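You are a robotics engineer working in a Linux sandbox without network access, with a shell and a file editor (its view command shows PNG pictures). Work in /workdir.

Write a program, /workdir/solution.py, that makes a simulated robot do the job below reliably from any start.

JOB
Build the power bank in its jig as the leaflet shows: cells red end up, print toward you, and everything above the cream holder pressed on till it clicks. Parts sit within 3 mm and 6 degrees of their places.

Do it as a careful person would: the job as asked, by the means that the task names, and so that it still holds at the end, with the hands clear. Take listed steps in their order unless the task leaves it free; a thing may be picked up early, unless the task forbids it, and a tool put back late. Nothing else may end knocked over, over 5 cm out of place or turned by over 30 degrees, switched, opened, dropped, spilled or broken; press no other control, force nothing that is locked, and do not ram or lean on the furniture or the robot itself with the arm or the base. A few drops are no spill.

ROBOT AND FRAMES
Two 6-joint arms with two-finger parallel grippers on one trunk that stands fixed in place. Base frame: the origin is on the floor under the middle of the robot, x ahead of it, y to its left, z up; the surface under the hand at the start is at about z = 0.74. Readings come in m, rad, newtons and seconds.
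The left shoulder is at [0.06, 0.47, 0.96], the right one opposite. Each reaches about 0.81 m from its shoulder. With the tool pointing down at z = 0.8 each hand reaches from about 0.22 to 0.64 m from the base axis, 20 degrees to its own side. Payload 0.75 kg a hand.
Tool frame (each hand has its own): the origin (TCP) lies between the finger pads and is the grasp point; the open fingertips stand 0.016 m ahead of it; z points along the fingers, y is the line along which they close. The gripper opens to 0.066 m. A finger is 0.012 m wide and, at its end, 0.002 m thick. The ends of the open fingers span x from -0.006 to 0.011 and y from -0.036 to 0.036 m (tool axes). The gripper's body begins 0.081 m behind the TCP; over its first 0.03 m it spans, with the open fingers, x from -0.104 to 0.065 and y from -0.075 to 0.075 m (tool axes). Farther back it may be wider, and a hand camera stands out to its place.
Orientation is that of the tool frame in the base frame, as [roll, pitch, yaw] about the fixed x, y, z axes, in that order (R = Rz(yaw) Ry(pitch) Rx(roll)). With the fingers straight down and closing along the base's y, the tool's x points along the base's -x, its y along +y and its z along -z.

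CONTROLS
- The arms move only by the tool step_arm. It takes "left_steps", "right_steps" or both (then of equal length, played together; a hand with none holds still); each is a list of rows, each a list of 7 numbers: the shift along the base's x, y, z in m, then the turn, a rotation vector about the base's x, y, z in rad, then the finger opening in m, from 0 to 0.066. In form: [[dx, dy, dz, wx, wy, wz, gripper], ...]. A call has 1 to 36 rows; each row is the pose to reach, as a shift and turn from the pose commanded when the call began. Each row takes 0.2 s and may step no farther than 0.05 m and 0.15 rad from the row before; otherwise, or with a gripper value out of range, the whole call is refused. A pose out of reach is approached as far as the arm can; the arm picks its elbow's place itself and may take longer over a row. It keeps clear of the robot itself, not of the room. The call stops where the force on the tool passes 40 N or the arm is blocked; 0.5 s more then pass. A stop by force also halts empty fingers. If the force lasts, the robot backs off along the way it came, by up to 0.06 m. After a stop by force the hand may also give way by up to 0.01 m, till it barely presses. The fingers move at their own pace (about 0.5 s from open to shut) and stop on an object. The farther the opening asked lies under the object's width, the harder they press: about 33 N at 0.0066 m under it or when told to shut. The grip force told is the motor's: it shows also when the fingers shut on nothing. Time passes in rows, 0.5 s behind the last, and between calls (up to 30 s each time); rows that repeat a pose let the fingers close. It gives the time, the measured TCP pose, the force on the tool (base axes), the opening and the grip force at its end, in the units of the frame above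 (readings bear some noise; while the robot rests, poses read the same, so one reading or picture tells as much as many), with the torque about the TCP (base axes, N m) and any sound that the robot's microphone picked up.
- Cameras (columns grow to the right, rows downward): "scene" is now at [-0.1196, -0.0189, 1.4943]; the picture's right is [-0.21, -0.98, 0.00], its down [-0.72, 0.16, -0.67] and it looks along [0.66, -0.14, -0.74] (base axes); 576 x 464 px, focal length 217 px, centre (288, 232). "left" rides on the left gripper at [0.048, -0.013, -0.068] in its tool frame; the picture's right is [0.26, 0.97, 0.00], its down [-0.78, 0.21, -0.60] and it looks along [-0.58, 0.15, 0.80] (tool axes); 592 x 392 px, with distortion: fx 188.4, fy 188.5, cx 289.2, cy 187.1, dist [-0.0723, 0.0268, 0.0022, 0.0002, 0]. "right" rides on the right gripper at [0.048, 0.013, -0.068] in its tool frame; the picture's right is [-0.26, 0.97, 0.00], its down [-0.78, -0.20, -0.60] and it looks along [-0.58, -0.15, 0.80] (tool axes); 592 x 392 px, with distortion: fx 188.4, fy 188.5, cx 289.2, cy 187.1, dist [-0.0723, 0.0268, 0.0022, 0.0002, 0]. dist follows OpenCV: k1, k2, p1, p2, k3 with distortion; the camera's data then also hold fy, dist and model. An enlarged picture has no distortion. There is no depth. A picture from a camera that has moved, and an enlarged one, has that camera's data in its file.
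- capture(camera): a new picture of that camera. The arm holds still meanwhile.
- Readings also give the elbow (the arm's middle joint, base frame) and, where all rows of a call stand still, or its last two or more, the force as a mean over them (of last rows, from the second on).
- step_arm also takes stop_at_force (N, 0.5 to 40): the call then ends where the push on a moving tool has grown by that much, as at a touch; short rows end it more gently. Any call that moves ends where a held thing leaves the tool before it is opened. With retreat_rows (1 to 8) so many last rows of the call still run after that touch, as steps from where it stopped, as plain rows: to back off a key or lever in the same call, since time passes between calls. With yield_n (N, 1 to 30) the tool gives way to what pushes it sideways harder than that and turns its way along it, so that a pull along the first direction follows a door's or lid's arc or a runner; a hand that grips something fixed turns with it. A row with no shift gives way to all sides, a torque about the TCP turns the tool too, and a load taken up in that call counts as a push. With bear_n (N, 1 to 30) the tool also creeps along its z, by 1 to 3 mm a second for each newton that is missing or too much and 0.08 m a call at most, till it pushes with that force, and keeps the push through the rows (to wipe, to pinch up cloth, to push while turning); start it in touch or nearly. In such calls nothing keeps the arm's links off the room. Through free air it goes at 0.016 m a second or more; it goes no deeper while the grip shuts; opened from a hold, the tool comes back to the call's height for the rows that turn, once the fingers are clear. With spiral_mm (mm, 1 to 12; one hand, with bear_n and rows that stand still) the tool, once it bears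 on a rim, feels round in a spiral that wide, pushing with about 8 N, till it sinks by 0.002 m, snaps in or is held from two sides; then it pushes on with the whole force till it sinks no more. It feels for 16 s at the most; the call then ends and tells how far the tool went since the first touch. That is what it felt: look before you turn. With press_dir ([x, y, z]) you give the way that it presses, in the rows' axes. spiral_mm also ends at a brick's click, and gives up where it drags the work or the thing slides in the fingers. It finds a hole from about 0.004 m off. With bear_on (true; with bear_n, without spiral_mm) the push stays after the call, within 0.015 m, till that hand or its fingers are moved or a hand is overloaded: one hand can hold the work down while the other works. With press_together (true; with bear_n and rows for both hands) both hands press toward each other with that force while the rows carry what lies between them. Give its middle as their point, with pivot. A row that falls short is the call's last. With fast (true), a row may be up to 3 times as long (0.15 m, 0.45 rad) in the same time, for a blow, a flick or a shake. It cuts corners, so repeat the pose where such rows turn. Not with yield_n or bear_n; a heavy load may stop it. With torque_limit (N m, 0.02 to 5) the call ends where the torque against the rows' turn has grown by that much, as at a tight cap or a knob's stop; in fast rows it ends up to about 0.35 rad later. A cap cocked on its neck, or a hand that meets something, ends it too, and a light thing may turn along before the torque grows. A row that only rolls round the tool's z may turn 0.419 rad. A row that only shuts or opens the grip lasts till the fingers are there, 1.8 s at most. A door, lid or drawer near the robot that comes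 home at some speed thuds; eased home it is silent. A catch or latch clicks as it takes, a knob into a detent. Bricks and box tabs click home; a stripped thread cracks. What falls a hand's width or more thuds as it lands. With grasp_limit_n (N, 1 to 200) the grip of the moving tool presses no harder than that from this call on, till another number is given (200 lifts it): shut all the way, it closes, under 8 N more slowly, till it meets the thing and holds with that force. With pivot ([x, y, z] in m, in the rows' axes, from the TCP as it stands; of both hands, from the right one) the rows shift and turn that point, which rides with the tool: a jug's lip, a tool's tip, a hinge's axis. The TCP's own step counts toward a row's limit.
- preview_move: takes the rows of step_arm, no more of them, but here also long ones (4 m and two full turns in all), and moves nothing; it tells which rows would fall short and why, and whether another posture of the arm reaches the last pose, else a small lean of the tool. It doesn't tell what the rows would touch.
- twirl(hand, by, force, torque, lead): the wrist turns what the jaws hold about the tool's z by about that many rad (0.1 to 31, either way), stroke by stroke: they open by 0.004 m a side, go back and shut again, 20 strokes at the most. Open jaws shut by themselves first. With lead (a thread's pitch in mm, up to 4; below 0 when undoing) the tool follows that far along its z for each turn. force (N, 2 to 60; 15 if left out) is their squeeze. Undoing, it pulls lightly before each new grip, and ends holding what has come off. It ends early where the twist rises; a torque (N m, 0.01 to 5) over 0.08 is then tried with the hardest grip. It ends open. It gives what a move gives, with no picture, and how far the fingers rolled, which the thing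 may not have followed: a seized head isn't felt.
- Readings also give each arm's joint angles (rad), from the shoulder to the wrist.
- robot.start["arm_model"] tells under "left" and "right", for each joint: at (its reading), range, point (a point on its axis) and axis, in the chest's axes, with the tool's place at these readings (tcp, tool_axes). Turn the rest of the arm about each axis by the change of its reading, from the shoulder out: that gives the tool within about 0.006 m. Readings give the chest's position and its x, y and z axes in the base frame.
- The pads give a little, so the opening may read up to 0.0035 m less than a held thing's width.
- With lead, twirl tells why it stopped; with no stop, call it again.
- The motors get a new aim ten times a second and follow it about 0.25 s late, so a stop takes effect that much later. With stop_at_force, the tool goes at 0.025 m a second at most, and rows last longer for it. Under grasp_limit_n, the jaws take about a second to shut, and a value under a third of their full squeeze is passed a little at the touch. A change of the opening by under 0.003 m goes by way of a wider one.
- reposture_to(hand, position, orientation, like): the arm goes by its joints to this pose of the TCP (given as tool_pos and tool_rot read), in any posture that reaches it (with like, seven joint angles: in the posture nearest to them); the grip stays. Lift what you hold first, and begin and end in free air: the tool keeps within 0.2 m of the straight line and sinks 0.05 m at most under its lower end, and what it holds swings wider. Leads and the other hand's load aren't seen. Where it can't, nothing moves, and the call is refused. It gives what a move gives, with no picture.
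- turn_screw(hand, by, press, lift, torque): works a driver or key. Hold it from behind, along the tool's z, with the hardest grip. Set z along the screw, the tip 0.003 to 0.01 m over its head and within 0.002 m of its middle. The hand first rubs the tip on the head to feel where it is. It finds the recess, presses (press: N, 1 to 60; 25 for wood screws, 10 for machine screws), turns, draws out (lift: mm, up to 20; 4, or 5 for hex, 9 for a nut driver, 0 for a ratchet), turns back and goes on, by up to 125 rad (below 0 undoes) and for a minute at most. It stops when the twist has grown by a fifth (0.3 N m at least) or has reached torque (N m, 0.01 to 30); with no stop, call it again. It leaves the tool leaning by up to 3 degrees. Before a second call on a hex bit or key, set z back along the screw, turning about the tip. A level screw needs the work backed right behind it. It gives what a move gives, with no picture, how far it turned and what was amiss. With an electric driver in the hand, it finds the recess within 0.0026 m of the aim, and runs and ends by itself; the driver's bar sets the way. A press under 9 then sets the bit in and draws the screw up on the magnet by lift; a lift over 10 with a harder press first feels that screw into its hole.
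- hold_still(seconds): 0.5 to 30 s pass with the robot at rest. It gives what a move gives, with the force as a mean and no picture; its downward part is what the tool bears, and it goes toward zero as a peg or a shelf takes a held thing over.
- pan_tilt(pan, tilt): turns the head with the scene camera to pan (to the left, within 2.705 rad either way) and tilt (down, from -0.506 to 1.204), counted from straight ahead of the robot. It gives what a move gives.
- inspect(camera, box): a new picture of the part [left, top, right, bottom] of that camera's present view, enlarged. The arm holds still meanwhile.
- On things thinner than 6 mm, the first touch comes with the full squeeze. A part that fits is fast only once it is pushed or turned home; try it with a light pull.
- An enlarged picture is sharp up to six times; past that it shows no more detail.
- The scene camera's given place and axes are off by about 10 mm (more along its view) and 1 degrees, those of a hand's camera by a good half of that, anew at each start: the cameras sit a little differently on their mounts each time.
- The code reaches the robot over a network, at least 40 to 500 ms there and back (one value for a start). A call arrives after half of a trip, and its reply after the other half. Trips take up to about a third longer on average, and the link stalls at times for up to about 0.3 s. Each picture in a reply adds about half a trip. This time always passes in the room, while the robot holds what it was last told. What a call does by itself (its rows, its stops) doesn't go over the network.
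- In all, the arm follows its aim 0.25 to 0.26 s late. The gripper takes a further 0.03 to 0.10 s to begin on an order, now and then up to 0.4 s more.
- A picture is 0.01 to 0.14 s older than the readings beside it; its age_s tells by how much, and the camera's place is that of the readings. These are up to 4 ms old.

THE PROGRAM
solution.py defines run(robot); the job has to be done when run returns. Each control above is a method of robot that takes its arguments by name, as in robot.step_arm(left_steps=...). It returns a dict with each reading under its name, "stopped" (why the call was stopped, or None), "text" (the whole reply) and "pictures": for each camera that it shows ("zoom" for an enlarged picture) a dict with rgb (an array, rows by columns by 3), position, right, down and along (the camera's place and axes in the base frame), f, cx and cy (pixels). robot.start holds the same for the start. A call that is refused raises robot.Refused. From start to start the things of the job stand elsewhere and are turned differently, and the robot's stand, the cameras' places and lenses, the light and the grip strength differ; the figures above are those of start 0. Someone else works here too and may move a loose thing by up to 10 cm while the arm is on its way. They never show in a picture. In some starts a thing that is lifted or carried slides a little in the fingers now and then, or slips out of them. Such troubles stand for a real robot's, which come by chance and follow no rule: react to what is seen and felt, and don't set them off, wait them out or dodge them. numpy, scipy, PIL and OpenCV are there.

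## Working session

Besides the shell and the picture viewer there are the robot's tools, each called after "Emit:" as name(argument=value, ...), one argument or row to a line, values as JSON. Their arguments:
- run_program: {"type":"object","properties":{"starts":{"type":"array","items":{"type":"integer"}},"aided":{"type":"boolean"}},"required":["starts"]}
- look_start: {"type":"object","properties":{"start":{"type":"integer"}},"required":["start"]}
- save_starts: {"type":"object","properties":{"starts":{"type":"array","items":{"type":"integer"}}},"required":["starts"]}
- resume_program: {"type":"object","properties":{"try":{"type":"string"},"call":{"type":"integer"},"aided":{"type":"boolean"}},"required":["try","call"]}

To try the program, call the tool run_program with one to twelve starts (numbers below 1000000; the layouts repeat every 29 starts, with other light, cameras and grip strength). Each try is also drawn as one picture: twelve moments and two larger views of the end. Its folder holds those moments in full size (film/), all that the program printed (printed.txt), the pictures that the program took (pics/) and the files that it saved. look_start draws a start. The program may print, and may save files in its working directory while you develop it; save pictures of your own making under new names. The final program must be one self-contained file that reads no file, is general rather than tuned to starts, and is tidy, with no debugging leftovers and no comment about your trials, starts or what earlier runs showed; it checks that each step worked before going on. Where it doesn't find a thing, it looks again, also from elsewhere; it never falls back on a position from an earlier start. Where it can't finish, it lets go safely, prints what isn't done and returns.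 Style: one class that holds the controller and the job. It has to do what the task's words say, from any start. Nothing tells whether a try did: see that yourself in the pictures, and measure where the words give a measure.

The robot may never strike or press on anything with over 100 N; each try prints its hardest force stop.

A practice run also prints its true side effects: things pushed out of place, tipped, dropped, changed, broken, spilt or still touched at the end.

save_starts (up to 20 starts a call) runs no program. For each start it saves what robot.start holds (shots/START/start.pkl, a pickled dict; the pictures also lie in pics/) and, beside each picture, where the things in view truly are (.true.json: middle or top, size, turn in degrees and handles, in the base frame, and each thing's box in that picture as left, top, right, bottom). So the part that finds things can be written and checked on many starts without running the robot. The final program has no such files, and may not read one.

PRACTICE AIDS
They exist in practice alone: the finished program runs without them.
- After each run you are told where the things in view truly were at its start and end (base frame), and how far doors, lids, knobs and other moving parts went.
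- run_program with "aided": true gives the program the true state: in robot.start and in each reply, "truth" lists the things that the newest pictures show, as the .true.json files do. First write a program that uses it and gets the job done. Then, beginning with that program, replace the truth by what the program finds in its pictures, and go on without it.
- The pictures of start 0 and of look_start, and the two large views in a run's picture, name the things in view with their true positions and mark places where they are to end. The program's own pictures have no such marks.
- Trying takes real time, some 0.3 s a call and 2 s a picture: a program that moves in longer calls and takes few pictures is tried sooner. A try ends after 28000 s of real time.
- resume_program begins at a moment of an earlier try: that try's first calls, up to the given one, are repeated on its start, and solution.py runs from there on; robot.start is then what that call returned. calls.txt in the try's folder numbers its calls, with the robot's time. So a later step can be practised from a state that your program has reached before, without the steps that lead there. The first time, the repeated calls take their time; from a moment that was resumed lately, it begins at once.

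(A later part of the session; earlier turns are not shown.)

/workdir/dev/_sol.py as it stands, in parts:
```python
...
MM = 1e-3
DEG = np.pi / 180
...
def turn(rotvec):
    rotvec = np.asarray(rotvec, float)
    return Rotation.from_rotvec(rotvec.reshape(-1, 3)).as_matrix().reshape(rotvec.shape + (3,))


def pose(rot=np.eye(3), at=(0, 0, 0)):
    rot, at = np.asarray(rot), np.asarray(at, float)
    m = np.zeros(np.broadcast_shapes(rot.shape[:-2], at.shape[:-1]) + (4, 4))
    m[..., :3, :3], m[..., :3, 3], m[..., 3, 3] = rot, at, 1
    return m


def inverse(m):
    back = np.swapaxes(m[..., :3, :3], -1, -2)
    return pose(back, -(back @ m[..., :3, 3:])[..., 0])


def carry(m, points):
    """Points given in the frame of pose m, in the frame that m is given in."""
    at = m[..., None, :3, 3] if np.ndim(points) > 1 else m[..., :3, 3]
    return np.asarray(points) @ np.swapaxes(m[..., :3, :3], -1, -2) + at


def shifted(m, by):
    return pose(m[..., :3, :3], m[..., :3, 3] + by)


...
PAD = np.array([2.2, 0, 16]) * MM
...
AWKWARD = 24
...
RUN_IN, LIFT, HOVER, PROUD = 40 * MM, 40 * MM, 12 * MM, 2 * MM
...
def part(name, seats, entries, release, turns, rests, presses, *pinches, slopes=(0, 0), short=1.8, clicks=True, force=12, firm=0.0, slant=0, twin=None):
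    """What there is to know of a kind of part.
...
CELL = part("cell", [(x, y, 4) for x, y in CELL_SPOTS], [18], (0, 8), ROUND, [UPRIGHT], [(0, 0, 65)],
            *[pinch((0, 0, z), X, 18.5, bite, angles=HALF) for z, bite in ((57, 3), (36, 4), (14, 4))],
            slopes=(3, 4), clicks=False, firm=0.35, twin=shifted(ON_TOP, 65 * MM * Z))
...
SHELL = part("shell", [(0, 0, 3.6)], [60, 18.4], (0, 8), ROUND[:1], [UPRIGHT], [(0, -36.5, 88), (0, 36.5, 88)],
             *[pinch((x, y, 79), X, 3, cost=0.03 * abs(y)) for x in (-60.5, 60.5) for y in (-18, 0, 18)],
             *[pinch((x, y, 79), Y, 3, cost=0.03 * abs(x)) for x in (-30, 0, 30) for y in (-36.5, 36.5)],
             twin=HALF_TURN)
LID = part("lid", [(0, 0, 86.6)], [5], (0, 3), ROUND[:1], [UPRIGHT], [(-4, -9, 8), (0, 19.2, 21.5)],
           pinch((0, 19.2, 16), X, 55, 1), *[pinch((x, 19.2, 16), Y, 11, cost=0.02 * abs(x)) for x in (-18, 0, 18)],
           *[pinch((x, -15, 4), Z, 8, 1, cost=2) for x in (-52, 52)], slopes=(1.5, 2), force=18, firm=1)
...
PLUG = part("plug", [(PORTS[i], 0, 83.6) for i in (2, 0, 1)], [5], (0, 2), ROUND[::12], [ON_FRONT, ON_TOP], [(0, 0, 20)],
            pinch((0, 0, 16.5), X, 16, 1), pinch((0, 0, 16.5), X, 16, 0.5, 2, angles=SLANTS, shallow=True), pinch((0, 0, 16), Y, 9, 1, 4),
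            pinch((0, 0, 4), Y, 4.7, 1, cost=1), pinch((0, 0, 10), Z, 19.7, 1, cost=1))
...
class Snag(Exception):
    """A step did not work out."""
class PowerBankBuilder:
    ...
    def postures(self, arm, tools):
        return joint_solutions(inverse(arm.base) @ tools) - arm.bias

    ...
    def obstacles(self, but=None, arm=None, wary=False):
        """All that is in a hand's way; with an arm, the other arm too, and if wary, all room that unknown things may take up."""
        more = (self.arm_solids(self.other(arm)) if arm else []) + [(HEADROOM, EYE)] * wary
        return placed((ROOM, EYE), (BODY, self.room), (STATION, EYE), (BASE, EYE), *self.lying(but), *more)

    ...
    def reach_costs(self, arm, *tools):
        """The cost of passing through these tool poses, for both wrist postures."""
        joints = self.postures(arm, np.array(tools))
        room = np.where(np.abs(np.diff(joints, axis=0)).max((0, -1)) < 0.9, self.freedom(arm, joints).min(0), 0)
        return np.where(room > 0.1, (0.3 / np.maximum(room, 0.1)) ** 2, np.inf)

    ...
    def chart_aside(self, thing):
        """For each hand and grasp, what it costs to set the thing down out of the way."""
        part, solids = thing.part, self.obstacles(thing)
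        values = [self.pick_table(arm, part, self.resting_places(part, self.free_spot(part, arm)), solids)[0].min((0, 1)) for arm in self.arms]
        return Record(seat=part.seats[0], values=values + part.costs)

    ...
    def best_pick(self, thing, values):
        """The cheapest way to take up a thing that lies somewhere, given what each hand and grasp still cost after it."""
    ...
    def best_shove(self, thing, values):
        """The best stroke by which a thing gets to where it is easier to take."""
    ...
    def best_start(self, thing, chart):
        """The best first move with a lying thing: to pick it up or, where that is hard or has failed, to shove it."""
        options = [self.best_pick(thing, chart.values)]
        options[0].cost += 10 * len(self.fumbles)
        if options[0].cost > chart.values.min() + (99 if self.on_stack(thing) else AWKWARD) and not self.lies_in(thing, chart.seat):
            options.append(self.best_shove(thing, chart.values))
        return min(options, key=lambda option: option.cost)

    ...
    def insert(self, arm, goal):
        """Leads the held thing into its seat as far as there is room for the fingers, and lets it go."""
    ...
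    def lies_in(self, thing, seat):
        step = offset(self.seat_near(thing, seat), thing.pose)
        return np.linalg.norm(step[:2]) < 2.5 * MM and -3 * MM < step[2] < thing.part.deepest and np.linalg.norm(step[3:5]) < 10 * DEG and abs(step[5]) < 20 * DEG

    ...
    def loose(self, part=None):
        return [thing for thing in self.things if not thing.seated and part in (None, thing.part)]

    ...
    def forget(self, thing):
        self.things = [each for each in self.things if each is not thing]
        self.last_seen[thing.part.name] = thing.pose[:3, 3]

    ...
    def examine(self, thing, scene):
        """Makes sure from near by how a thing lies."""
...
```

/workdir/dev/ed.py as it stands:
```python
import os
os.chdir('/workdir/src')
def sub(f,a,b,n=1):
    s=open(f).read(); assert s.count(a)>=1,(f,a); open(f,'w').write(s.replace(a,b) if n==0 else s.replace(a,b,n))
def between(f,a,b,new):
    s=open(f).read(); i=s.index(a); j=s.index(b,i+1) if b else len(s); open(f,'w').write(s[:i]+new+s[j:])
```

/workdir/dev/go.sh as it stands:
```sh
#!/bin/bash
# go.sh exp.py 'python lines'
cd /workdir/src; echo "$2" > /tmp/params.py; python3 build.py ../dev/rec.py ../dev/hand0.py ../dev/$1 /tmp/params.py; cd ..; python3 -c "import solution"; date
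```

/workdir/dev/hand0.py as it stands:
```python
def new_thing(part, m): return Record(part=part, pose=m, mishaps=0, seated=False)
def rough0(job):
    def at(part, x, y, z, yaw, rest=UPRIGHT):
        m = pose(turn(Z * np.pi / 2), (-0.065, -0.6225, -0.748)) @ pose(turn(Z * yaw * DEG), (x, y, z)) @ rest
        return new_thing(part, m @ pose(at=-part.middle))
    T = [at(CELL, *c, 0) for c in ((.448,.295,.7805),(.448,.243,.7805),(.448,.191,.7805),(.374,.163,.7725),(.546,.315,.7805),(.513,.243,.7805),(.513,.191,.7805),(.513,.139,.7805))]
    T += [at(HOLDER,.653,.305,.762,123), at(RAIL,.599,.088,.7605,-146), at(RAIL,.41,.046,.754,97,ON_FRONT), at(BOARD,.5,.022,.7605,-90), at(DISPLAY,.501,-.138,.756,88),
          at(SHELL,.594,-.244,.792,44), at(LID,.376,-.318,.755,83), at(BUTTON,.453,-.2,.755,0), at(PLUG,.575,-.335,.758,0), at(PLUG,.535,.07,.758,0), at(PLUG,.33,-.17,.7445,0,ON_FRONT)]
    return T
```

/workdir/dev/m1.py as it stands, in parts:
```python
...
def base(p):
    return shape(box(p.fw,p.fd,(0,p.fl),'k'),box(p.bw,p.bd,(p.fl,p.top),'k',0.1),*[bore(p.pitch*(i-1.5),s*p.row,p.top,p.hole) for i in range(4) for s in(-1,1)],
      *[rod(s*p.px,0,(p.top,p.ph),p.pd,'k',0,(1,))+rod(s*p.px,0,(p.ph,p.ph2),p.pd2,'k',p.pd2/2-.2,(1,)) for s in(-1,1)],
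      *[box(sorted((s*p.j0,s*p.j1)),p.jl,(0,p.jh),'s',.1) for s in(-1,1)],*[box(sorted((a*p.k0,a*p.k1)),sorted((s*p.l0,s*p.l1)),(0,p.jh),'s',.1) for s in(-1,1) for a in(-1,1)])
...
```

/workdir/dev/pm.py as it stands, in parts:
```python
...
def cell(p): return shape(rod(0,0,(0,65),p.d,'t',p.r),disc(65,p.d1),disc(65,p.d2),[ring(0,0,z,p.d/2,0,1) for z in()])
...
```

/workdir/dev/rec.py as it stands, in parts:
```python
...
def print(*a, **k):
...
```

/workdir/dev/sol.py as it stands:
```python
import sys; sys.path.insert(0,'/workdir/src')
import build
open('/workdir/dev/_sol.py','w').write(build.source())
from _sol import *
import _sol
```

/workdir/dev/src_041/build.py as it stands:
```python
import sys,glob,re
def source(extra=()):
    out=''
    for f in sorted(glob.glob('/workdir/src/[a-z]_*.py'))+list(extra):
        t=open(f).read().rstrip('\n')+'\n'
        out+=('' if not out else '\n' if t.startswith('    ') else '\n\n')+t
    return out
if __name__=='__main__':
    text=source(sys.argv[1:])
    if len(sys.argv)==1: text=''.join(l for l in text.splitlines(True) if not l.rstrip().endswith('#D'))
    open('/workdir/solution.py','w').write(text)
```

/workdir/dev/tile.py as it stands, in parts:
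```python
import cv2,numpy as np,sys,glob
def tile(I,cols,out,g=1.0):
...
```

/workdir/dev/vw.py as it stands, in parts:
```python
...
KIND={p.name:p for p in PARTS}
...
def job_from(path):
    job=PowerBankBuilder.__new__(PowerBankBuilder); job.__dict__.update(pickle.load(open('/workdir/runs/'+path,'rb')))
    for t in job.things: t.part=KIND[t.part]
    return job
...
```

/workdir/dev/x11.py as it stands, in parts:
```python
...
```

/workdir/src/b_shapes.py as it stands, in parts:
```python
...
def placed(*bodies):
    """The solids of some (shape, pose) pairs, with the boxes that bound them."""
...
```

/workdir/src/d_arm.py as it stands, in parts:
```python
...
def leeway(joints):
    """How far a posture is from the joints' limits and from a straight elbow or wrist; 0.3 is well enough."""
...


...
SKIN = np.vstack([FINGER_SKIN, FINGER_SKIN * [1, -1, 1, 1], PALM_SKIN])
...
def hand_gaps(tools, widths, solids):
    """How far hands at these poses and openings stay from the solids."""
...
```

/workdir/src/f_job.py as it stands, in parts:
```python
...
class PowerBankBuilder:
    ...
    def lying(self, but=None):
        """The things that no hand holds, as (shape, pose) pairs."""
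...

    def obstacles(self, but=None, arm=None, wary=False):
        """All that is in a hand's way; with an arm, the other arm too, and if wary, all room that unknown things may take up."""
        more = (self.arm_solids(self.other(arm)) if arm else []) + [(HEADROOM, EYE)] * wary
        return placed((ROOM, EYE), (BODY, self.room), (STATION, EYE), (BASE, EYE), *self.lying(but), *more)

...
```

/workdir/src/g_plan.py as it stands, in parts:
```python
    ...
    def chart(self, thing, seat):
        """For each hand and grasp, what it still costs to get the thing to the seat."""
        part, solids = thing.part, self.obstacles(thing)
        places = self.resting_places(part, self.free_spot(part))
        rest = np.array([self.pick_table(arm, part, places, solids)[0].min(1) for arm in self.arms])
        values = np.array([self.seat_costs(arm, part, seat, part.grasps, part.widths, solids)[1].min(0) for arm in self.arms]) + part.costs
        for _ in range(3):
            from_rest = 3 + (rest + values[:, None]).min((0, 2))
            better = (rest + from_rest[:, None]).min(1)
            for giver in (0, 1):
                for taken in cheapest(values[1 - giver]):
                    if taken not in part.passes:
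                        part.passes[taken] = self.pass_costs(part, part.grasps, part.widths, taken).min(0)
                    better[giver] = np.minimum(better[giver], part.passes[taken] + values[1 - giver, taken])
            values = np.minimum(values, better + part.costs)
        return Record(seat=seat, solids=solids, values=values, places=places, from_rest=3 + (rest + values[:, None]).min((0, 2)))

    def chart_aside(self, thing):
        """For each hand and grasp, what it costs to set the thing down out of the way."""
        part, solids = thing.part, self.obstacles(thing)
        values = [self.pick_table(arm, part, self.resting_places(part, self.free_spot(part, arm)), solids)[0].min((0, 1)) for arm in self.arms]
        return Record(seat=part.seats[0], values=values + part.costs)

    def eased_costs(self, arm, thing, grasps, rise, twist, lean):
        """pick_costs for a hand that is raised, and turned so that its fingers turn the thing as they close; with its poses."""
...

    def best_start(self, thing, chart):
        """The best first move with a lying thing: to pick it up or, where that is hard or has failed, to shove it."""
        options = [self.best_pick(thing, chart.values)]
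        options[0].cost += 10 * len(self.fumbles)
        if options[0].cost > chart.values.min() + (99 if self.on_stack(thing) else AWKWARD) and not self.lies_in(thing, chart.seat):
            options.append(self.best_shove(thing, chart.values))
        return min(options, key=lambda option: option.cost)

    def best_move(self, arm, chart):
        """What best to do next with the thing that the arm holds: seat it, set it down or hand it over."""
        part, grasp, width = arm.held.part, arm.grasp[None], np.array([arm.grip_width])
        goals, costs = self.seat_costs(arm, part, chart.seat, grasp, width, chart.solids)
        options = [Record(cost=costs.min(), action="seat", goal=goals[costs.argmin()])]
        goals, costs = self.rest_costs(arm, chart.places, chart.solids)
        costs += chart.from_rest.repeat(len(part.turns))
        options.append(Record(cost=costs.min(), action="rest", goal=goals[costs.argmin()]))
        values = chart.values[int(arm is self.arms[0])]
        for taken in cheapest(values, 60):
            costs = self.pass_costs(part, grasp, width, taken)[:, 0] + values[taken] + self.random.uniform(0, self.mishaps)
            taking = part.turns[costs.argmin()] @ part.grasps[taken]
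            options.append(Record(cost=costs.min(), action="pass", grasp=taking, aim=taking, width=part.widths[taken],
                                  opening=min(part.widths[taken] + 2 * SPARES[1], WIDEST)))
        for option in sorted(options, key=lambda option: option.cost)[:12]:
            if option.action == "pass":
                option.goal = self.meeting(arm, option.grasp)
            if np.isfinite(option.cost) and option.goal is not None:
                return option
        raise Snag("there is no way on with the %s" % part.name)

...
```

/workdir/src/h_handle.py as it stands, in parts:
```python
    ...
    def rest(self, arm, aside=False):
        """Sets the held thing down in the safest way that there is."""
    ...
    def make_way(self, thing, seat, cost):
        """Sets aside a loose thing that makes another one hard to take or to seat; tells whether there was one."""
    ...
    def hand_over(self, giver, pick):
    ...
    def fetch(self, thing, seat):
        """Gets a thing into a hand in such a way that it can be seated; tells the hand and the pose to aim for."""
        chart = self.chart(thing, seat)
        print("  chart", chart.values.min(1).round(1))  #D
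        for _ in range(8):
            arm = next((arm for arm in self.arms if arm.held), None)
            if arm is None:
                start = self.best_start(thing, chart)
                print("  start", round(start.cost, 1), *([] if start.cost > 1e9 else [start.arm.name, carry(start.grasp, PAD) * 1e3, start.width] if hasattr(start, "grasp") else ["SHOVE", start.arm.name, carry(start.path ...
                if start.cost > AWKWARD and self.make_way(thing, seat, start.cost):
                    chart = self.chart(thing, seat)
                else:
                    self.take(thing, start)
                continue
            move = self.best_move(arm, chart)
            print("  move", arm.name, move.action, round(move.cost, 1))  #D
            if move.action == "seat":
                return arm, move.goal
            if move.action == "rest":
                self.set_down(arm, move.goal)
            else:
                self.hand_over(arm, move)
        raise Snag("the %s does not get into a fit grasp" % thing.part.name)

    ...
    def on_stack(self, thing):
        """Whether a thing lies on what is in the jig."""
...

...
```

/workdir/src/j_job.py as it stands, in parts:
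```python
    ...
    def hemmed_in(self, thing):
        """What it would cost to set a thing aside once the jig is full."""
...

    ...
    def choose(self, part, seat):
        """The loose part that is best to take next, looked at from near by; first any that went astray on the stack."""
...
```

```bash
cd /workdir/dev; grep -n "blocker\|^== rail\|Snag\|  start" ../runs/041_start119/log.txt | sed -n 9,24p | cut -c1-150; cat > /tmp/q.py <<'E'
import sys,glob,time; sys.path.insert(0,'/workdir/dev')
from vw import *
from multiprocessing import Pool
def one(args):
    run,at=args
    import re
    n=int(re.findall(r'== cell.* call (\d+)',open('/workdir/runs/%s/log.txt'%run).read())[1])
    f=[p for p in sorted(glob.glob('/workdir/runs/%s/state_*.pkl'%run)) if int(p[-8:-4])>n][0]
    job=job_from(f[len('/workdir/runs/'):]); job.mishaps=0; out=[run]
    thing=min(job.loose(),key=lambda t:np.linalg.norm(carry(t.pose,t.part.middle)[:2]*1e3-at))
    out.append(str((thing.part.name,thing.pose[:3].round(3).tolist())))
    al=job.things
    for label,things in (('alone',[thing]),('alone+cells',[thing]+[Record(part=CELL,pose=s,seated=True) for s in CELL.seats]),('alone+shell',[thing]+[Record(part=p,pose=p.seats[0],seated=True) for p in (SHELL,LID)]),('all',al)):
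        job.things=things; t=time.time(); c=job.chart_aside(thing)
        p=job.best_pick(thing,c.values); s=job.best_shove(thing,c.values)
        out.append('  %s pick %.1f shove %.1f %.0fs'%(label,p.cost,s.cost,time.time()-t))
    return '\n'.join(out)
for s in Pool(2).map(one,[('041_start167',(53,67)),('041_start119',(78,81)),('041_start30',(150,69)),('041_start33',(41,-66))]): print(s)
E
./py /tmp/q.py
```

```text
187:  start 3.8 right [-1.061 -1.837 54.879] 0.0185
220:  start 5.8 left [ 2.51   1.449 56.224] 0.0185
229:  start 2.7 right [-1.061 -1.837 54.879] 0.0185
252:  start 6.3 left [ 2.51   0.672 55.5  ] 0.0185
261:  start 3.1 right [-1.061 -1.837 54.879] 0.0185
294:  start 6.8 left [ 2.51   0.672 55.5  ] 0.0185
303:  start 3.7 right [-0.75  -1.299 54.402] 0.0185
324:  start 8.6 left [-0.  -0.  12.5] 0.039799999999999995
332:  start 5.0 right [-0.    -0.707 12.793] 0.039799999999999995
348:== rail [  0. -22.  57.] call 555 real 973 owed 0 try 0
351:  start 14.1 left [40.    -0.24  16.549] 0.0088
353:Snag: the rail is not where it was.
354:== rail [  0. -22.  57.] call 569 real 1058 owed 1 try 1
359:  start 24.9 left [39.574  0.086 16.68 ] 0.0088
382:== rail [ 0. 22. 57.] call 621 real 1263 owed 0 try 0
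385:  start inf
041_start167
('plug', [[0.996, -0.083, 0.015, 0.053], [0.083, 0.995, -0.052, 0.067], [-0.011, 0.053, 0.999, -0.001]])
  alone pick inf shove 54.6 14s
  alone+cells pick inf shove 54.7 13s
  alone+shell pick inf shove inf 12s
  all pick inf shove inf 15s
041_start119
('rail', [[0.953, 0.034, 0.3, 0.075], [0.302, -0.038, -0.953, 0.091], [-0.021, 0.999, -0.046, 0.007]])
  alone pick inf shove 26.7 7s
  alone+cells pick inf shove 26.7 8s
  alone+shell pick inf shove 27.8 7s
  all pick inf shove inf 12s
041_start30
('display', [[0.458, 0.889, 0.008, 0.15], [-0.889, 0.458, 0.02, 0.069], [0.014, -0.016, 1.0, 0.0]])
  alone pick 2.5 shove 7.9 6s
  alone+cells pick 2.5 shove 7.9 6s
  alone+shell pick 2.5 shove 8.0 7s
  all pick inf shove 49.5 30s
041_start33
('plug', [[0.443, -0.896, 0.008, 0.041], [0.896, 0.442, -0.046, -0.066], [0.038, 0.028, 0.999, -0.0]])
  alone pick 37.9 shove 31.0 6s
  alone+cells pick 37.9 shove 31.1 8s
  alone+shell pick 38.9 shove 31.2 7s
  all pick 51.4 shove 38.7 9s
```

```bash
cd /workdir/dev; cat > /tmp/e.py <<'E'
import sys; sys.path.insert(0,'/workdir/dev')
from ed import *
between('j_job.py','    def hemmed_in(self, thing):','    def choose(self','''    def cost_alone(self, thing, *fitted):
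        """What it would cost to move a thing away if it were the only loose one, and these parts were in the jig."""
        things = self.things
        self.things = [thing] + [Record(part=part, pose=part.seats[0], seated=True) for part in fitted]
        cost = self.best_start(thing, self.chart_aside(thing)).cost
        self.things = things
        return cost

    def clear_jig(self, scene):
        """While the stack is low, fetches away the loose things that could hardly be got at behind it later."""
        for thing in self.loose():
            x, y, _ = carry(thing.pose, thing.part.middle)
            if not thing.weighed and abs(x) < 0.17 and y > -0.04 and not self.on_stack(thing):
                later = self.cost_alone(thing, SHELL, LID)
                if later > AWKWARD and later > self.cost_alone(thing) + 15:
                    self.examine(thing, scene)
                    print("  clear", thing.part.name, (thing.pose[:3, 3] * 1e3).round(), "%.1f" % later)  #D
                    self.rest(self.take(thing, lambda: self.chart_aside(thing))[0], aside=True)
                thing.weighed = True

''')
between('h_handle.py','    def take(self, thing, start):','    def hand_over(self','''    def make_way(self, thing, charting, cost):
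        """Sets aside a loose thing that makes another one hard to take or to seat; tells whether there was one."""
        ends = np.array([thing.pose[:3, 3], np.zeros(3)])
        reaches = [(np.linalg.norm(each.pose[:3, 3] - ends, axis=1).min() - 2 * each.part.size.max(), each) for each in self.loose() if each is not thing]
        for _, blocker in sorted((pair for pair in reaches if pair[0] < 0.04), key=lambda pair: pair[0])[:4]:
            self.forget(blocker)
            eased = self.best_start(thing, charting()).cost
            self.things.append(blocker)
            if eased < cost - 10:
                pick = self.best_pick(blocker, self.chart_aside(blocker).values)
                print("  blocker", blocker.part.name, "%.1f -> %.1f, %.1f" % (cost, eased, pick.cost))  #D
                if pick.cost < cost - eased:
                    self.pick_up(blocker, pick)
                    self.rest(pick.arm, aside=True)
                    return True
        return False

    def take(self, thing, charting):
        """Picks up a thing as its chart suggests, after making way for that; tells the hand and the chart."""
        for moves_left in range(3, -1, -1):
            chart = charting()
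            start = self.best_start(thing, chart)
            print("  chart", chart.values.min(1).round(1))  #D
            print("  start", round(start.cost, 1), *([] if start.cost > 1e9 else [start.arm.name, carry(start.grasp, PAD) * 1e3, start.width] if hasattr(start, "grasp") else ["SHOVE", start.arm.name, carry(start.path[[0, -1]], PAD).ravel() * 1e3, start.sink]))  #D
            if not (moves_left and start.cost > AWKWARD and self.make_way(thing, charting, start.cost)):
                break
        if not np.isfinite(start.cost):
            raise Snag("there is no way to take the %s" % thing.part.name)
        if not hasattr(start, "grasp"):
            self.shove(thing, start)
            raise Snag("the %s was hard to take and has been shoved aside" % thing.part.name)
        self.pick_up(thing, start)
        return start.arm, chart

''')
between('h_handle.py','    def fetch(self, thing, seat):','            move = self.best_move','''    def fetch(self, thing, seat):
        """Gets a thing into a hand in such a way that it can be seated; tells the hand and the pose to aim for."""
        for _ in range(6):
            arm = next((arm for arm in self.arms if arm.held), None)
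            if arm is None:
                arm, chart = self.take(thing, lambda: self.chart(thing, seat))
''')
E
./py /tmp/e.py; awk '/def fetch/,/def stack/' ../src/h_handle.py; cat > /tmp/q.py <<'E'
import sys,glob,time; sys.path.insert(0,'/workdir/dev')
from vw import *
run='041_start167'
import re
n=int(re.findall(r'== cell.* call (\d+)',open('/workdir/runs/%s/log.txt'%run).read())[1])
f=[p for p in sorted(glob.glob('/workdir/runs/%s/state_*.pkl'%run)) if int(p[-8:-4])>n][0]
job=job_from(f[len('/workdir/runs/'):]); job.mishaps=0
for t in job.things: t.weighed=False
where=lambda t:(t.part.name,(carry(t.pose,t.part.middle)*1e3).round().tolist())
def pick_up(thing,pick): print('pick',where(thing),round(pick.cost,1)); pick.arm.held=thing; pick.arm.grasp=pick.grasp; pick.arm.grip_width=pick.width
def set_down(arm,goal): arm.held.pose=goal; print('down',where(arm.held)); arm.held=None
def shove(thing,stroke): thing.pose=stroke.end; print('shove',where(thing),(carry(stroke.path[[0,-1]],PAD)*1e3).round().tolist(),stroke.sink)
job.pick_up,job.set_down,job.shove,job.examine=pick_up,set_down,shove,lambda *a:0
for k in range(5):
    t=time.time()
    try: job.clear_jig(None); print('done',time.time()-t); break
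    except Snag as e: print(e,time.time()-t); job.mishaps+=1
E
./py /tmp/q.py
```

```text
    def fetch(self, thing, seat):
        """Gets a thing into a hand in such a way that it can be seated; tells the hand and the pose to aim for."""
        for _ in range(6):
            arm = next((arm for arm in self.arms if arm.held), None)
            if arm is None:
                arm, chart = self.take(thing, lambda: self.chart(thing, seat))
            move = self.best_move(arm, chart)
            print("  move", arm.name, move.action, round(move.cost, 1))  #D
            if move.action == "seat":
                return arm, move.goal
            if move.action == "rest":
                self.set_down(arm, move.goal)
            else:
                self.hand_over(arm, move)
        raise Snag("the %s does not get into a fit grasp" % thing.part.name)

    # ------------------------------------------------------------ seating parts

    def stack(self, but=None):
  clear plug [53. 67. -1.] inf
  chart [0.7 0.7]
  start inf
  blocker shell inf -> 56.3, 0.2
pick ('shell', [170.0, 6.0, 43.0]) 0.2
down ('shell', [187.0, -330.0, 36.0])
  chart [0.7 0.7]
  start 56.3 SHOVE right [ 43.42  73.48  23.36 112.7   33.48  23.36] 0.009000000000000001
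shove ('plug', [123.0, 27.0, 10.0]) [[43.0, 73.0, 23.0], [113.0, 33.0, 23.0]] 0.009000000000000001
the plug was hard to take and has been shoved aside 121.84882807731628
done 11.649813413619995
```

```bash
cd /workdir/dev; cat > /tmp/e.py <<'E'
import sys; sys.path.insert(0,'/workdir/dev')
from ed import *
sub('g_plan.py','''        return Record(seat=seat, solids=solids, values=values, places=places, from_rest=3 + (rest + values[:, None]).min((0, 2)))''',
'''        return Record(seat=seat, solids=solids, values=values, places=places, from_rest=3 + (rest + values[:, None]).min((0, 2)),
                      anew=lambda: self.chart(thing, seat))''')
sub('g_plan.py','values=values + part.costs)\n\n    def eased','values=values + part.costs, anew=lambda: self.chart_aside(thing))\n\n    def eased')
sub('h_handle.py','def make_way(self, thing, charting, cost)','def make_way(self, thing, chart, cost)')
sub('h_handle.py','self.best_start(thing, charting()).cost','self.best_start(thing, chart.anew()).cost')
sub('h_handle.py','def take(self, thing, charting)','def take(self, thing, chart)')
sub('h_handle.py','''            chart = charting()\n''','')
sub('h_handle.py','''self.make_way(thing, charting, start.cost)):
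                break
''','''self.make_way(thing, chart, start.cost)):
                break
            chart = chart.anew()
''')
sub('h_handle.py','''        for _ in range(6):
            arm = next((arm for arm in self.arms if arm.held), None)
            if arm is None:
                arm, chart = self.take(thing, lambda: self.chart(thing, seat))
''','''        chart = self.chart(thing, seat)
        for _ in range(6):
            arm = next((arm for arm in self.arms if arm.held), None)
            if arm is None:
                arm, chart = self.take(thing, chart)
''')
sub('j_job.py','lambda: self.chart_aside(thing))[0]','self.chart_aside(thing))[0]')
E
./py /tmp/e.py; cat > /tmp/q.py <<'E'
import sys,glob,time; sys.path.insert(0,'/workdir/dev')
from vw import *
run='041_start167'
import re
n=int(re.findall(r'== cell.* call (\d+)',open('/workdir/runs/%s/log.txt'%run).read())[1])
f=[p for p in sorted(glob.glob('/workdir/runs/%s/state_*.pkl'%run)) if int(p[-8:-4])>n][0]
job=job_from(f[len('/workdir/runs/'):]); job.mishaps=0
thing=min(job.loose(),key=lambda t:np.linalg.norm(carry(t.pose,t.part.middle)[:2]*1e3-(53,67)))
job.things=[thing]; arm=max(job.arms,key=lambda a:a.base[0,3]); print(arm.base[:3,3]); part=PLUG
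grasps = (part.turns[:, None] @ part.grasps).reshape(-1, 4, 4); W=np.tile(part.widths,2)
for twist in (-45,-30,-15,0,15,30,45):
    tools=thing.pose@grasps; piv=pose(at=carry(tools,PAD)); t=piv@pose(turn(twist*DEG*Z))@inverse(piv)@tools
    J=job.postures(arm,np.array([t@pose(at=-RUN_IN*Z),t,shifted(t,LIFT*Z)]))
    lee=np.nan_to_num(leeway(J),nan=-1).max(-1)
    g=hand_gaps(t,W+0.012,job.obstacles(thing))
    for i in np.flatnonzero((lee[1]>-0.05)&(g>-0.008)):
        print(twist,'w',W[i],'z',t[i,:3,2].round(2),'tilt %.0f'%(np.arccos(-t[i,2,2])/DEG),'xz %.1f'%t[i,2,0],'lee',lee[:,i].round(2),'gap %.1f'%(g[i]*1e3))
E
./py /tmp/q.py | head -50; grep -n "def leeway" -A8 ../src/d_arm.py
```

```text
[ 0.41 -0.56  0.21]
-45 w 0.009000000000000001 z [-0.52  0.49 -0.7 ] tilt 46 xz 0.7 lee [0.79 0.36 0.68] gap -2.7
-45 w 0.009000000000000001 z [-0.52  0.49 -0.7 ] tilt 46 xz -0.7 lee [0.81 0.33 0.65] gap -3.7
-45 w 0.009000000000000001 z [-0.52  0.49 -0.7 ] tilt 46 xz -0.7 lee [0.81 0.33 0.65] gap -3.7
-45 w 0.009000000000000001 z [-0.52  0.49 -0.7 ] tilt 46 xz 0.7 lee [0.79 0.36 0.68] gap -2.7
0 w 0.016 z [-0.07  0.74 -0.67] tilt 48 xz 0.7 lee [0.86 0.23 0.56] gap -4.4
0 w 0.016 z [-0.07  0.74 -0.67] tilt 48 xz -0.7 lee [0.85 0.21 0.53] gap -5.7
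0 w 0.016 z [-0.07  0.74 -0.67] tilt 48 xz 0.7 lee [0.85 0.21 0.54] gap -0.3
0 w 0.016 z [-0.07  0.74 -0.67] tilt 48 xz -0.7 lee [0.83 0.19 0.51] gap -2.6
0 w 0.016 z [-0.07  0.74 -0.67] tilt 48 xz -0.7 lee [0.85 0.21 0.53] gap -5.7
0 w 0.016 z [-0.07  0.74 -0.67] tilt 48 xz 0.7 lee [0.86 0.23 0.56] gap -4.4
0 w 0.016 z [-0.07  0.74 -0.67] tilt 48 xz -0.7 lee [0.83 0.19 0.51] gap -2.6
0 w 0.016 z [-0.07  0.74 -0.67] tilt 48 xz 0.7 lee [0.85 0.21 0.54] gap -0.3
15 w 0.016 z [-0.26  0.7  -0.67] tilt 48 xz 0.7 lee [0.43 0.52 0.65] gap -5.1
15 w 0.016 z [-0.26  0.7  -0.67] tilt 48 xz -0.7 lee [0.46 0.5  0.68] gap -3.5
15 w 0.016 z [-0.26  0.7  -0.67] tilt 48 xz 0.7 lee [0.46 0.51 0.68] gap -2.8
15 w 0.016 z [-0.26  0.7  -0.67] tilt 48 xz -0.7 lee [0.48 0.49 0.71] gap -2.8
15 w 0.016 z [-0.31  0.84 -0.45] tilt 63 xz -0.9 lee [0.63 0.47 0.4 ] gap -6.1
15 w 0.016 z [-0.26  0.7  -0.67] tilt 48 xz -0.7 lee [0.46 0.5  0.68] gap -3.5
15 w 0.016 z [-0.26  0.7  -0.67] tilt 48 xz 0.7 lee [0.43 0.52 0.65] gap -5.1
15 w 0.016 z [-0.31  0.84 -0.45] tilt 63 xz -0.9 lee [0.63 0.47 0.4 ] gap -6.1
15 w 0.016 z [-0.26  0.7  -0.67] tilt 48 xz -0.7 lee [0.48 0.49 0.71] gap -2.8
15 w 0.016 z [-0.26  0.7  -0.67] tilt 48 xz 0.7 lee [0.46 0.51 0.68] gap -2.8
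30 w 0.016 z [-0.43  0.61 -0.67] tilt 48 xz 0.7 lee [0.34 0.47 0.58] gap -4.4
30 w 0.016 z [-0.43  0.61 -0.67] tilt 48 xz -0.7 lee [0.36 0.5  0.62] gap -4.7
30 w 0.016 z [-0.43  0.61 -0.67] tilt 48 xz 0.7 lee [0.37 0.5  0.62] gap -6.1
30 w 0.016 z [-0.43  0.61 -0.67] tilt 48 xz -0.7 lee [0.4  0.51 0.59] gap -6.4
30 w 0.016 z [-0.51  0.73 -0.45] tilt 63 xz -0.9 lee [0.57 0.38 0.3 ] gap -6.4
30 w 0.016 z [-0.43  0.61 -0.67] tilt 48 xz -0.7 lee [0.36 0.5  0.62] gap -4.7
30 w 0.016 z [-0.43  0.61 -0.67] tilt 48 xz 0.7 lee [0.34 0.47 0.58] gap -4.4
30 w 0.016 z [-0.51  0.73 -0.45] tilt 63 xz -0.9 lee [0.57 0.38 0.3 ] gap -6.4
30 w 0.016 z [-0.43  0.61 -0.67] tilt 48 xz -0.7 lee [0.4  0.51 0.59] gap -6.4
30 w 0.016 z [-0.43  0.61 -0.67] tilt 48 xz 0.7 lee [0.37 0.5  0.62] gap -6.1
45 w 0.016 z [-0.57  0.47 -0.67] tilt 48 xz 0.7 lee [0.85 0.33 0.65] gap -4.4
45 w 0.016 z [-0.57  0.47 -0.67] tilt 48 xz -0.7 lee [0.86 0.3  0.63] gap -2.0
45 w 0.016 z [-0.57  0.47 -0.67] tilt 48 xz 0.7 lee [0.87 0.31 0.63] gap -0.3
45 w 0.016 z [-0.57  0.47 -0.67] tilt 48 xz -0.7 lee [0.87 0.28 0.6 ] gap 1.8
45 w 0.016 z [-0.68  0.57 -0.45] tilt 63 xz -0.9 lee [0.91 0.38 0.75] gap -6.1
45 w 0.016 z [-0.57  0.47 -0.67] tilt 48 xz -0.7 lee [0.86 0.3  0.63] gap -2.0
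45 w 0.016 z [-0.57  0.47 -0.67] tilt 48 xz 0.7 lee [0.85 0.33 0.65] gap -4.4
45 w 0.016 z [-0.68  0.57 -0.45] tilt 63 xz -0.9 lee [0.91 0.38 0.75] gap -6.1
45 w 0.016 z [-0.57  0.47 -0.67] tilt 48 xz -0.7 lee [0.87 0.28 0.6 ] gap 1.8
45 w 0.016 z [-0.57  0.47 -0.67] tilt 48 xz 0.7 lee [0.87 0.31 0.63] gap -0.3
66:def leeway(joints):
67-    """How far a posture is from the joints' limits and from a straight elbow or wrist; 0.3 is well enough."""
68-    limits = np.minimum(joints - LOWEST, HIGHEST - joints).min(-1)
69-    return np.nan_to_num(np.minimum(np.minimum(4 * limits, joints[..., 2] - LOWEST[2]), 2 * np.abs(joints[..., 4]) - 0.1), nan=-1)
70-
71-
72-def joints_for(tool, counted, shift, angle):
73-    """The joint angles that agree best with a read tool pose and with the coarser joint readings."""
74-    weight = np.linalg.inv(spread(shift, angle))
```

```bash
cd /workdir/dev; cat >> /tmp/q.py <<'E'
print('-----')
for rise in (0,3):
  t=shifted(thing.pose@grasps,rise*MM*Z); solids=job.obstacles(thing)
  rc=job.reach_costs(arm,t@pose(at=-RUN_IN*Z),t,shifted(t,LIFT*Z)).min(-1)
  g=np.array([hand_gaps(t@pose(at=-by*Z),W+w,solids) for by,w in ((0,0),(0,.0044),(0,.008),(0,.014),(.015,.008),(.04,.008))])
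  for i in np.flatnonzero(np.isfinite(rc)&(g[2]>-0.006)):
    J=job.postures(arm,np.array([t[i]@pose(at=-RUN_IN*Z),t[i],shifted(t[i],LIFT*Z)]))
    print(rise,i,rc[i].round(1),(g[:,i]*1e3).round(1),t[i,:3,2].round(2),t[i,2,0].round(1))
E
./py /tmp/q.py | sed -n '/-----/,$p' | head -30
```

```text
-----
0 6 1.7 [-4.4 -4.4 -4.4 -4.4  2.6  2.9] [-0.07  0.74 -0.67] 0.7
0 7 2.1 [-5.7 -5.7 -5.7 -5.7  1.9  3.2] [-0.07  0.74 -0.67] -0.7
0 54 2.0 [-2.3 -0.3 -0.3 -0.3  1.9  3.5] [-0.07  0.74 -0.67] 0.7
0 55 2.6 [-3.  -2.6 -2.6 -2.6  1.9  4.8] [-0.07  0.74 -0.67] -0.7
0 224 2.1 [-5.7 -5.7 -5.7 -5.7  1.9  3.2] [-0.07  0.74 -0.67] -0.7
0 225 1.7 [-4.4 -4.4 -4.4 -4.4  2.6  2.9] [-0.07  0.74 -0.67] 0.7
0 234 2.6 [-3.  -2.6 -2.6 -2.6  1.9  4.8] [-0.07  0.74 -0.67] -0.7
0 235 2.0 [-2.3 -0.3 -0.3 -0.3  1.9  3.5] [-0.07  0.74 -0.67] 0.7
3 6 1.4 [-1.4 -1.4 -1.4 -1.4  2.6  3.4] [-0.07  0.74 -0.67] 0.7
3 7 1.7 [-3.6 -3.6 -3.6 -3.6  1.9  4. ] [-0.07  0.74 -0.67] -0.7
3 54 1.6 [-2.3 -0.2  1.5  2.7  1.9  3.5] [-0.07  0.74 -0.67] 0.7
3 55 2.0 [-3.  -0.8  0.3  0.3  1.9  5.1] [-0.07  0.74 -0.67] -0.7
3 224 1.7 [-3.6 -3.6 -3.6 -3.6  1.9  4. ] [-0.07  0.74 -0.67] -0.7
3 225 1.4 [-1.4 -1.4 -1.4 -1.4  2.6  3.4] [-0.07  0.74 -0.67] 0.7
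3 234 2.0 [-3.  -0.8  0.3  0.3  1.9  5.1] [-0.07  0.74 -0.67] -0.7
3 235 1.6 [-2.3 -0.2  1.5  2.7  1.9  3.5] [-0.07  0.74 -0.67] 0.7
```

```bash
cd /workdir/dev; awk '/^def fingers_shape/,/^def fingertip_poses/' ../src/d_arm.py | cut -c1-200;  cat >> /tmp/q.py <<'E'
print('=====')
t=shifted(thing.pose@grasps,3*MM*Z)[54]
print(t.round(3)); 
for z in (.05,.056,.062,.068): print((carry(inverse(t),np.array([.0525,0,z]))*1e3).round(1))
E
./py /tmp/q.py | sed -n '/=====/,$p' | head -30
```

```text
def fingers_shape(width):
    """The fingers at an opening, with the edges that the hand's own camera sees."""
    gap, pieces = width / MM / 2, []
    for side in (-1, 1):
        pieces += [section_solid(sections, side, gap) for sections in FINGER]
        back, front, outer = (np.array(ends) * [1, side, 1] + side * gap * Y for ends in (
            [(-2.8, -0.1, 16), (-19.1, 4.45, -30)], [(7.15, 0, 16), (15.75, 4.95, -30)], [(7, 1.95, 16), (16.15, 22.2, -30)]))
        inside, top = unit([0, -side, -0.1]), unit([1, 0, 0.3])
        pieces += [line(*back, inside, unit([-1, 0, 0.25])), line(*front, inside, top),
                   line(*outer, top, unit([0, side, 0.35])), line(back[0], front[0], inside, Z)]
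    return shape(pieces)


def skin(sections, first, last):
    """Points on a solid's front and sides, from first to last mm apart, each with the margin it needs."""
    near, far = (np.array([z, *xs, *ys], float) for z, xs, ys in sections)
    rows, along = [], 0.0
    while along < 1.001:
        z, x0, x1, y0, y1 = near + along * (far - near)
        step = first + along * (last - first)
        xs, ys = np.linspace(x0, x1, count(x1 - x0 + step, step)), np.linspace(y0, y1, count(y1 - y0 + step, step))
        rows += [(x, y, z, min(0.3 * (step - 2.5) + 0.035 * max(-z - 10, 0), 8.3)) for x in xs for y in ys if along == 0 or x in (x0, x1) or y in (y0, y1)]
        along += step / (near[0] - far[0])
    return np.array(rows) * MM


def fingertip_poses(points, way, tilt, roll):
=====
[[-0.05  1.   -0.07  0.05]
 [ 0.67  0.08  0.74  0.06]
 [ 0.74 -0.01 -0.67  0.03]
 [ 0.    0.    0.    1.  ]]
[-23.8  -6.9 -54.5]
[-19.4  -7.  -58.5]
[-14.9  -7.  -62.5]
[-10.4  -7.1 -66.5]
```

```bash
cd /workdir/dev; grep -n "^def hand_gaps" -A16 ../src/d_arm.py | cut -c1-220; grep -n "^def placed" -A10 ../src/b_shapes.py | cut -c1-220; sed -n 1,60p ../src/f_job.py | cut -c1-200
```

```text
125:def hand_gaps(tools, widths, solids):
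126-    """How far hands at these poses and openings stay from the solids."""
127-    local = SKIN[:, :3] + np.multiply.outer(np.multiply.outer(widths, SWAY), Y)
128-    return (distances(carry(tools, local), solids) - SKIN[:, 3]).min(-1)
165:def placed(*bodies):
166-    """The solids of some (shape, pose) pairs, with the boxes that bound them."""
167-    planes, corners = [np.zeros((0, FACES, 4))], [np.zeros((0, 2 * FACES, 3))]
168-    for body, m in bodies:
169-        normals = body.planes[..., :3] @ m[:3, :3].T
170-        planes.append(np.dstack([normals, body.planes[..., 3] - normals @ m[:3, 3]]))
171-        corners.append(carry(m, body.corners))
172-    corners = np.vstack(corners)
173-    return Record(planes=np.vstack(planes), low=corners.min(1), high=corners.max(1))
174-
175-
# ---------------------------------------------------------------- the controller

LEARNING = np.array([0.5, 0.6, 0.35, 0.15, 0.15, 0.15])
PARKED = np.array([-0.15, -0.45, 1.75, 0, 1.6, 0])
# The robot's frame in that of a station right before it, from where the search for the station sets out.
FACING = pose(turn(Z * np.pi / 2), (-0.065, -0.6225, -0.748))
# Where a hand's camera looks to measure its arm, for the right arm.
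LANDMARKS = ((150, -150), (0, 0), (50, -100), (-50, -150), (0, 0), (150, -100), (-70, -100), (0, -50))


class Snag(Exception):
    """A step did not work out."""


class PowerBankBuilder:
    def __init__(self, robot):
        self.robot = robot
        self.setbacks = (Snag, robot.Refused, ValueError)
        self.random = np.random.default_rng(0)
        self.arms = [self.new_arm("right", 1), self.new_arm("left", -1)]
        self.lenses = dict(robot.start["pictures"])
        self.room, self.head = FACING, EYE
        self.midline, self.nearer = 0.0, self.arms[0]
        self.things, self.built, self.fumbles = [], [], []
        self.last_seen, self.mat_colours = {}, {}
        self.most_found = np.inf
        self.due = self.fast = self.popped = self.mishaps = 0
        self.note(robot.start)
        for arm in self.arms:
            arm.aim = arm.joints

    # ------------------------------------------------------------ talking to the robot

    @staticmethod
    def new_arm(name, side):
        mirror = np.diag([1, side, 1, 1]) @ MOUNT @ np.diag([side, 1, 1, 1])
        return Record(name=name, signs=np.array([side, 1, 1, side, 1, side]), shoulder=np.array([0.06, -0.47 * side, 0.96]),
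                      mount=mirror, eye=mirror, base=EYE, home=EYE, bias=np.zeros(6), sightings=[], trim=np.zeros((2, 6)), ways=np.zeros(6),
                      width=WIDEST, held=None, declined=np.zeros((0, 6)), quirks=0.01 * np.eye(9, 10))

    @property
    def owed(self):
        """How many of the clicks that are due have not been heard, or have been undone."""
        return max(self.due - self.fast, 0)

    def note(self, reply):
        """Takes in a reply's readings; counts the parts that are fast, and how often one came loose while a click was owed."""
        heard = reply.get("heard") or ""
        self.fast += heard.count("snap") - heard.count("pop")
        self.popped = self.popped + heard.count("pop") if self.owed else 0
        for arm in self.arms:
            if arm.name + "_tool_pos" in reply:
                rot = Rotation.from_euler("xyz", reply[arm.name + "_tool_rot"]).as_matrix()
                arm.counted = np.array(reply[arm.name + "_joint angles"])[READ] * arm.signs
                arm.opening = reply[arm.name + "_gripper_width"]
                self.note_tool(arm, pose(rot, reply[arm.name + "_tool_pos"] - arm.shoulder), 0.002)
        return reply

    def note_tool(self, arm, tool, noise):
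        """Takes in where a tool is told to be in its shoulder's frame, with so much noise in its turn."""
```

```bash
cd /workdir/dev; cat > /tmp/e.py <<'E'
import sys; sys.path.insert(0,'/workdir/dev')
from ed import *
sub('b_shapes.py','''def placed(*bodies):
    """The solids of some (shape, pose) pairs, with the boxes that bound them."""''','''def placed(*bodies, berth=1.0):
    """The solids of some (shape, pose) pairs, with the boxes that bound them and the share of its margins that a hand gives them."""''')
sub('b_shapes.py','high=corners.max(1))\n','high=corners.max(1), berth=berth)\n')
sub('d_arm.py','solids) - SKIN[:, 3]).min(-1)','solids) - solids.berth * SKIN[:, 3]).min(-1)')
sub('f_job.py','*self.lying(but), *more)','*self.lying(but), *more, berth=self.berth)')
sub('f_job.py','self.most_found = np.inf','self.most_found, self.berth = np.inf, 1.0')
between('g_plan.py','    def best_start(self','    def best_move(self','''    def best_start(self, thing, chart):
        """The best first move with a lying thing: to pick it up; where that is hard or has failed, to shove it or to pass nearer to other things."""
        options, usual = [self.best_pick(thing, chart.values)], chart.values.min() + (99 if self.on_stack(thing) else AWKWARD)
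        options[0].cost += 10 * len(self.fumbles)
        if options[0].cost > usual and not self.lies_in(thing, chart.seat):
            options.append(self.best_shove(thing, chart.values))
        if min(option.cost for option in options) > usual + 20:
            self.berth = 0.4
            options.append(self.best_pick(thing, chart.values))
            options[-1].cost += 40 + 10 * len(self.fumbles)
            self.berth = 1.0
        return min(options, key=lambda option: option.cost)

''')
sub('/workdir/dev/vw.py',"    for t in job.things: t.part=KIND[t.part]","    job.berth=1.0\n    for t in job.things: t.part=KIND[t.part]") if 0 else None
s=open('/workdir/dev/vw.py').read().replace("    for t in job.things: t.part=KIND[t.part]","    job.berth=1.0\n    for t in job.things: t.part=KIND[t.part]"); open('/workdir/dev/vw.py','w').write(s)
E
./py /tmp/e.py; cat > /tmp/q.py <<'E'
import sys,glob,time; sys.path.insert(0,'/workdir/dev')
from vw import *
import re
from multiprocessing import Pool
def one(run):
    n=int(re.findall(r'== cell.* call (\d+)',open('/workdir/runs/%s/log.txt'%run).read())[1])
    f=[p for p in sorted(glob.glob('/workdir/runs/%s/state_*.pkl'%run)) if int(p[-8:-4])>n][0]
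    job=job_from(f[len('/workdir/runs/'):]); job.mishaps=0
    for t in job.things: t.weighed=False
    where=lambda t:(t.part.name,(carry(t.pose,t.part.middle)*1e3).round().tolist())
    def pick_up(thing,pick): print('pick',where(thing),round(pick.cost,1)); pick.arm.held=thing; pick.arm.grasp=pick.grasp; pick.arm.grip_width=pick.width
    def set_down(arm,goal): arm.held.pose=goal; print('down',where(arm.held)); arm.held=None
    def shove(thing,stroke): thing.pose=stroke.end; print('shove',where(thing),(carry(stroke.path[[0,-1]],PAD)*1e3).round().tolist(),stroke.sink)
    job.pick_up,job.set_down,job.shove,job.examine=pick_up,set_down,shove,lambda *a:0
    for k in range(4):
        t=time.time()
        try: job.clear_jig(None); print(run,'done %.0f'%(time.time()-t),flush=True); break
        except Snag as e: print(run,e,time.time()-t,flush=True); job.mishaps+=1
Pool(2).map(one,['041_start167','041_start119','041_start58','041_start30','041_start82','041_start112'],1)
E
time ./py /tmp/q.py
```

```text
041_start119 done 16
041_start58 done 23
041_start30 done 6
041_start82 done 6
041_start112 done 5
  clear plug [53. 67. -1.] inf
  chart [0.7 0.7]
  start inf
  blocker shell inf -> 55.2, 0.2
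pick ('shell', [170.0, 6.0, 43.0]) 0.2
down ('shell', [187.0, -330.0, 36.0])
  chart [0.7 0.7]
  start 55.2 right [-0.02  0.79 17.29] 0.016
pick ('plug', [53.0, 67.0, 10.0]) 55.2
down ('plug', [307.0, -250.0, -4.0])
041_start167 done 133
real	2m16.395s
user	3m1.394s
sys	0m8.981s
```

```bash
cd /workdir; mkdir -p /tmp/keep; mv runs/041_start112 runs/041_start86 /tmp/keep/; rm -rf runs/0[0-4]*; cp -r src dev/src_046; cd dev; sed -i '/def find_station/,+1d; /^START/d' x11.py; cat x11.py | head -5; ./go.sh x11.py "LIMIT=2200"; du -sh /workdir; df -h /tmp | tail -1
```

```text
class Full(Dev):
    report = []
    def try_step(self):
        part, seat = self.to_do()[0]; n = self.robot.n
        if n > LIMIT: raise Snag('call limit')
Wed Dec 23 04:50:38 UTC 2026
140M	/workdir
/dev/vda        252G  3.2G   78G   4% /
```

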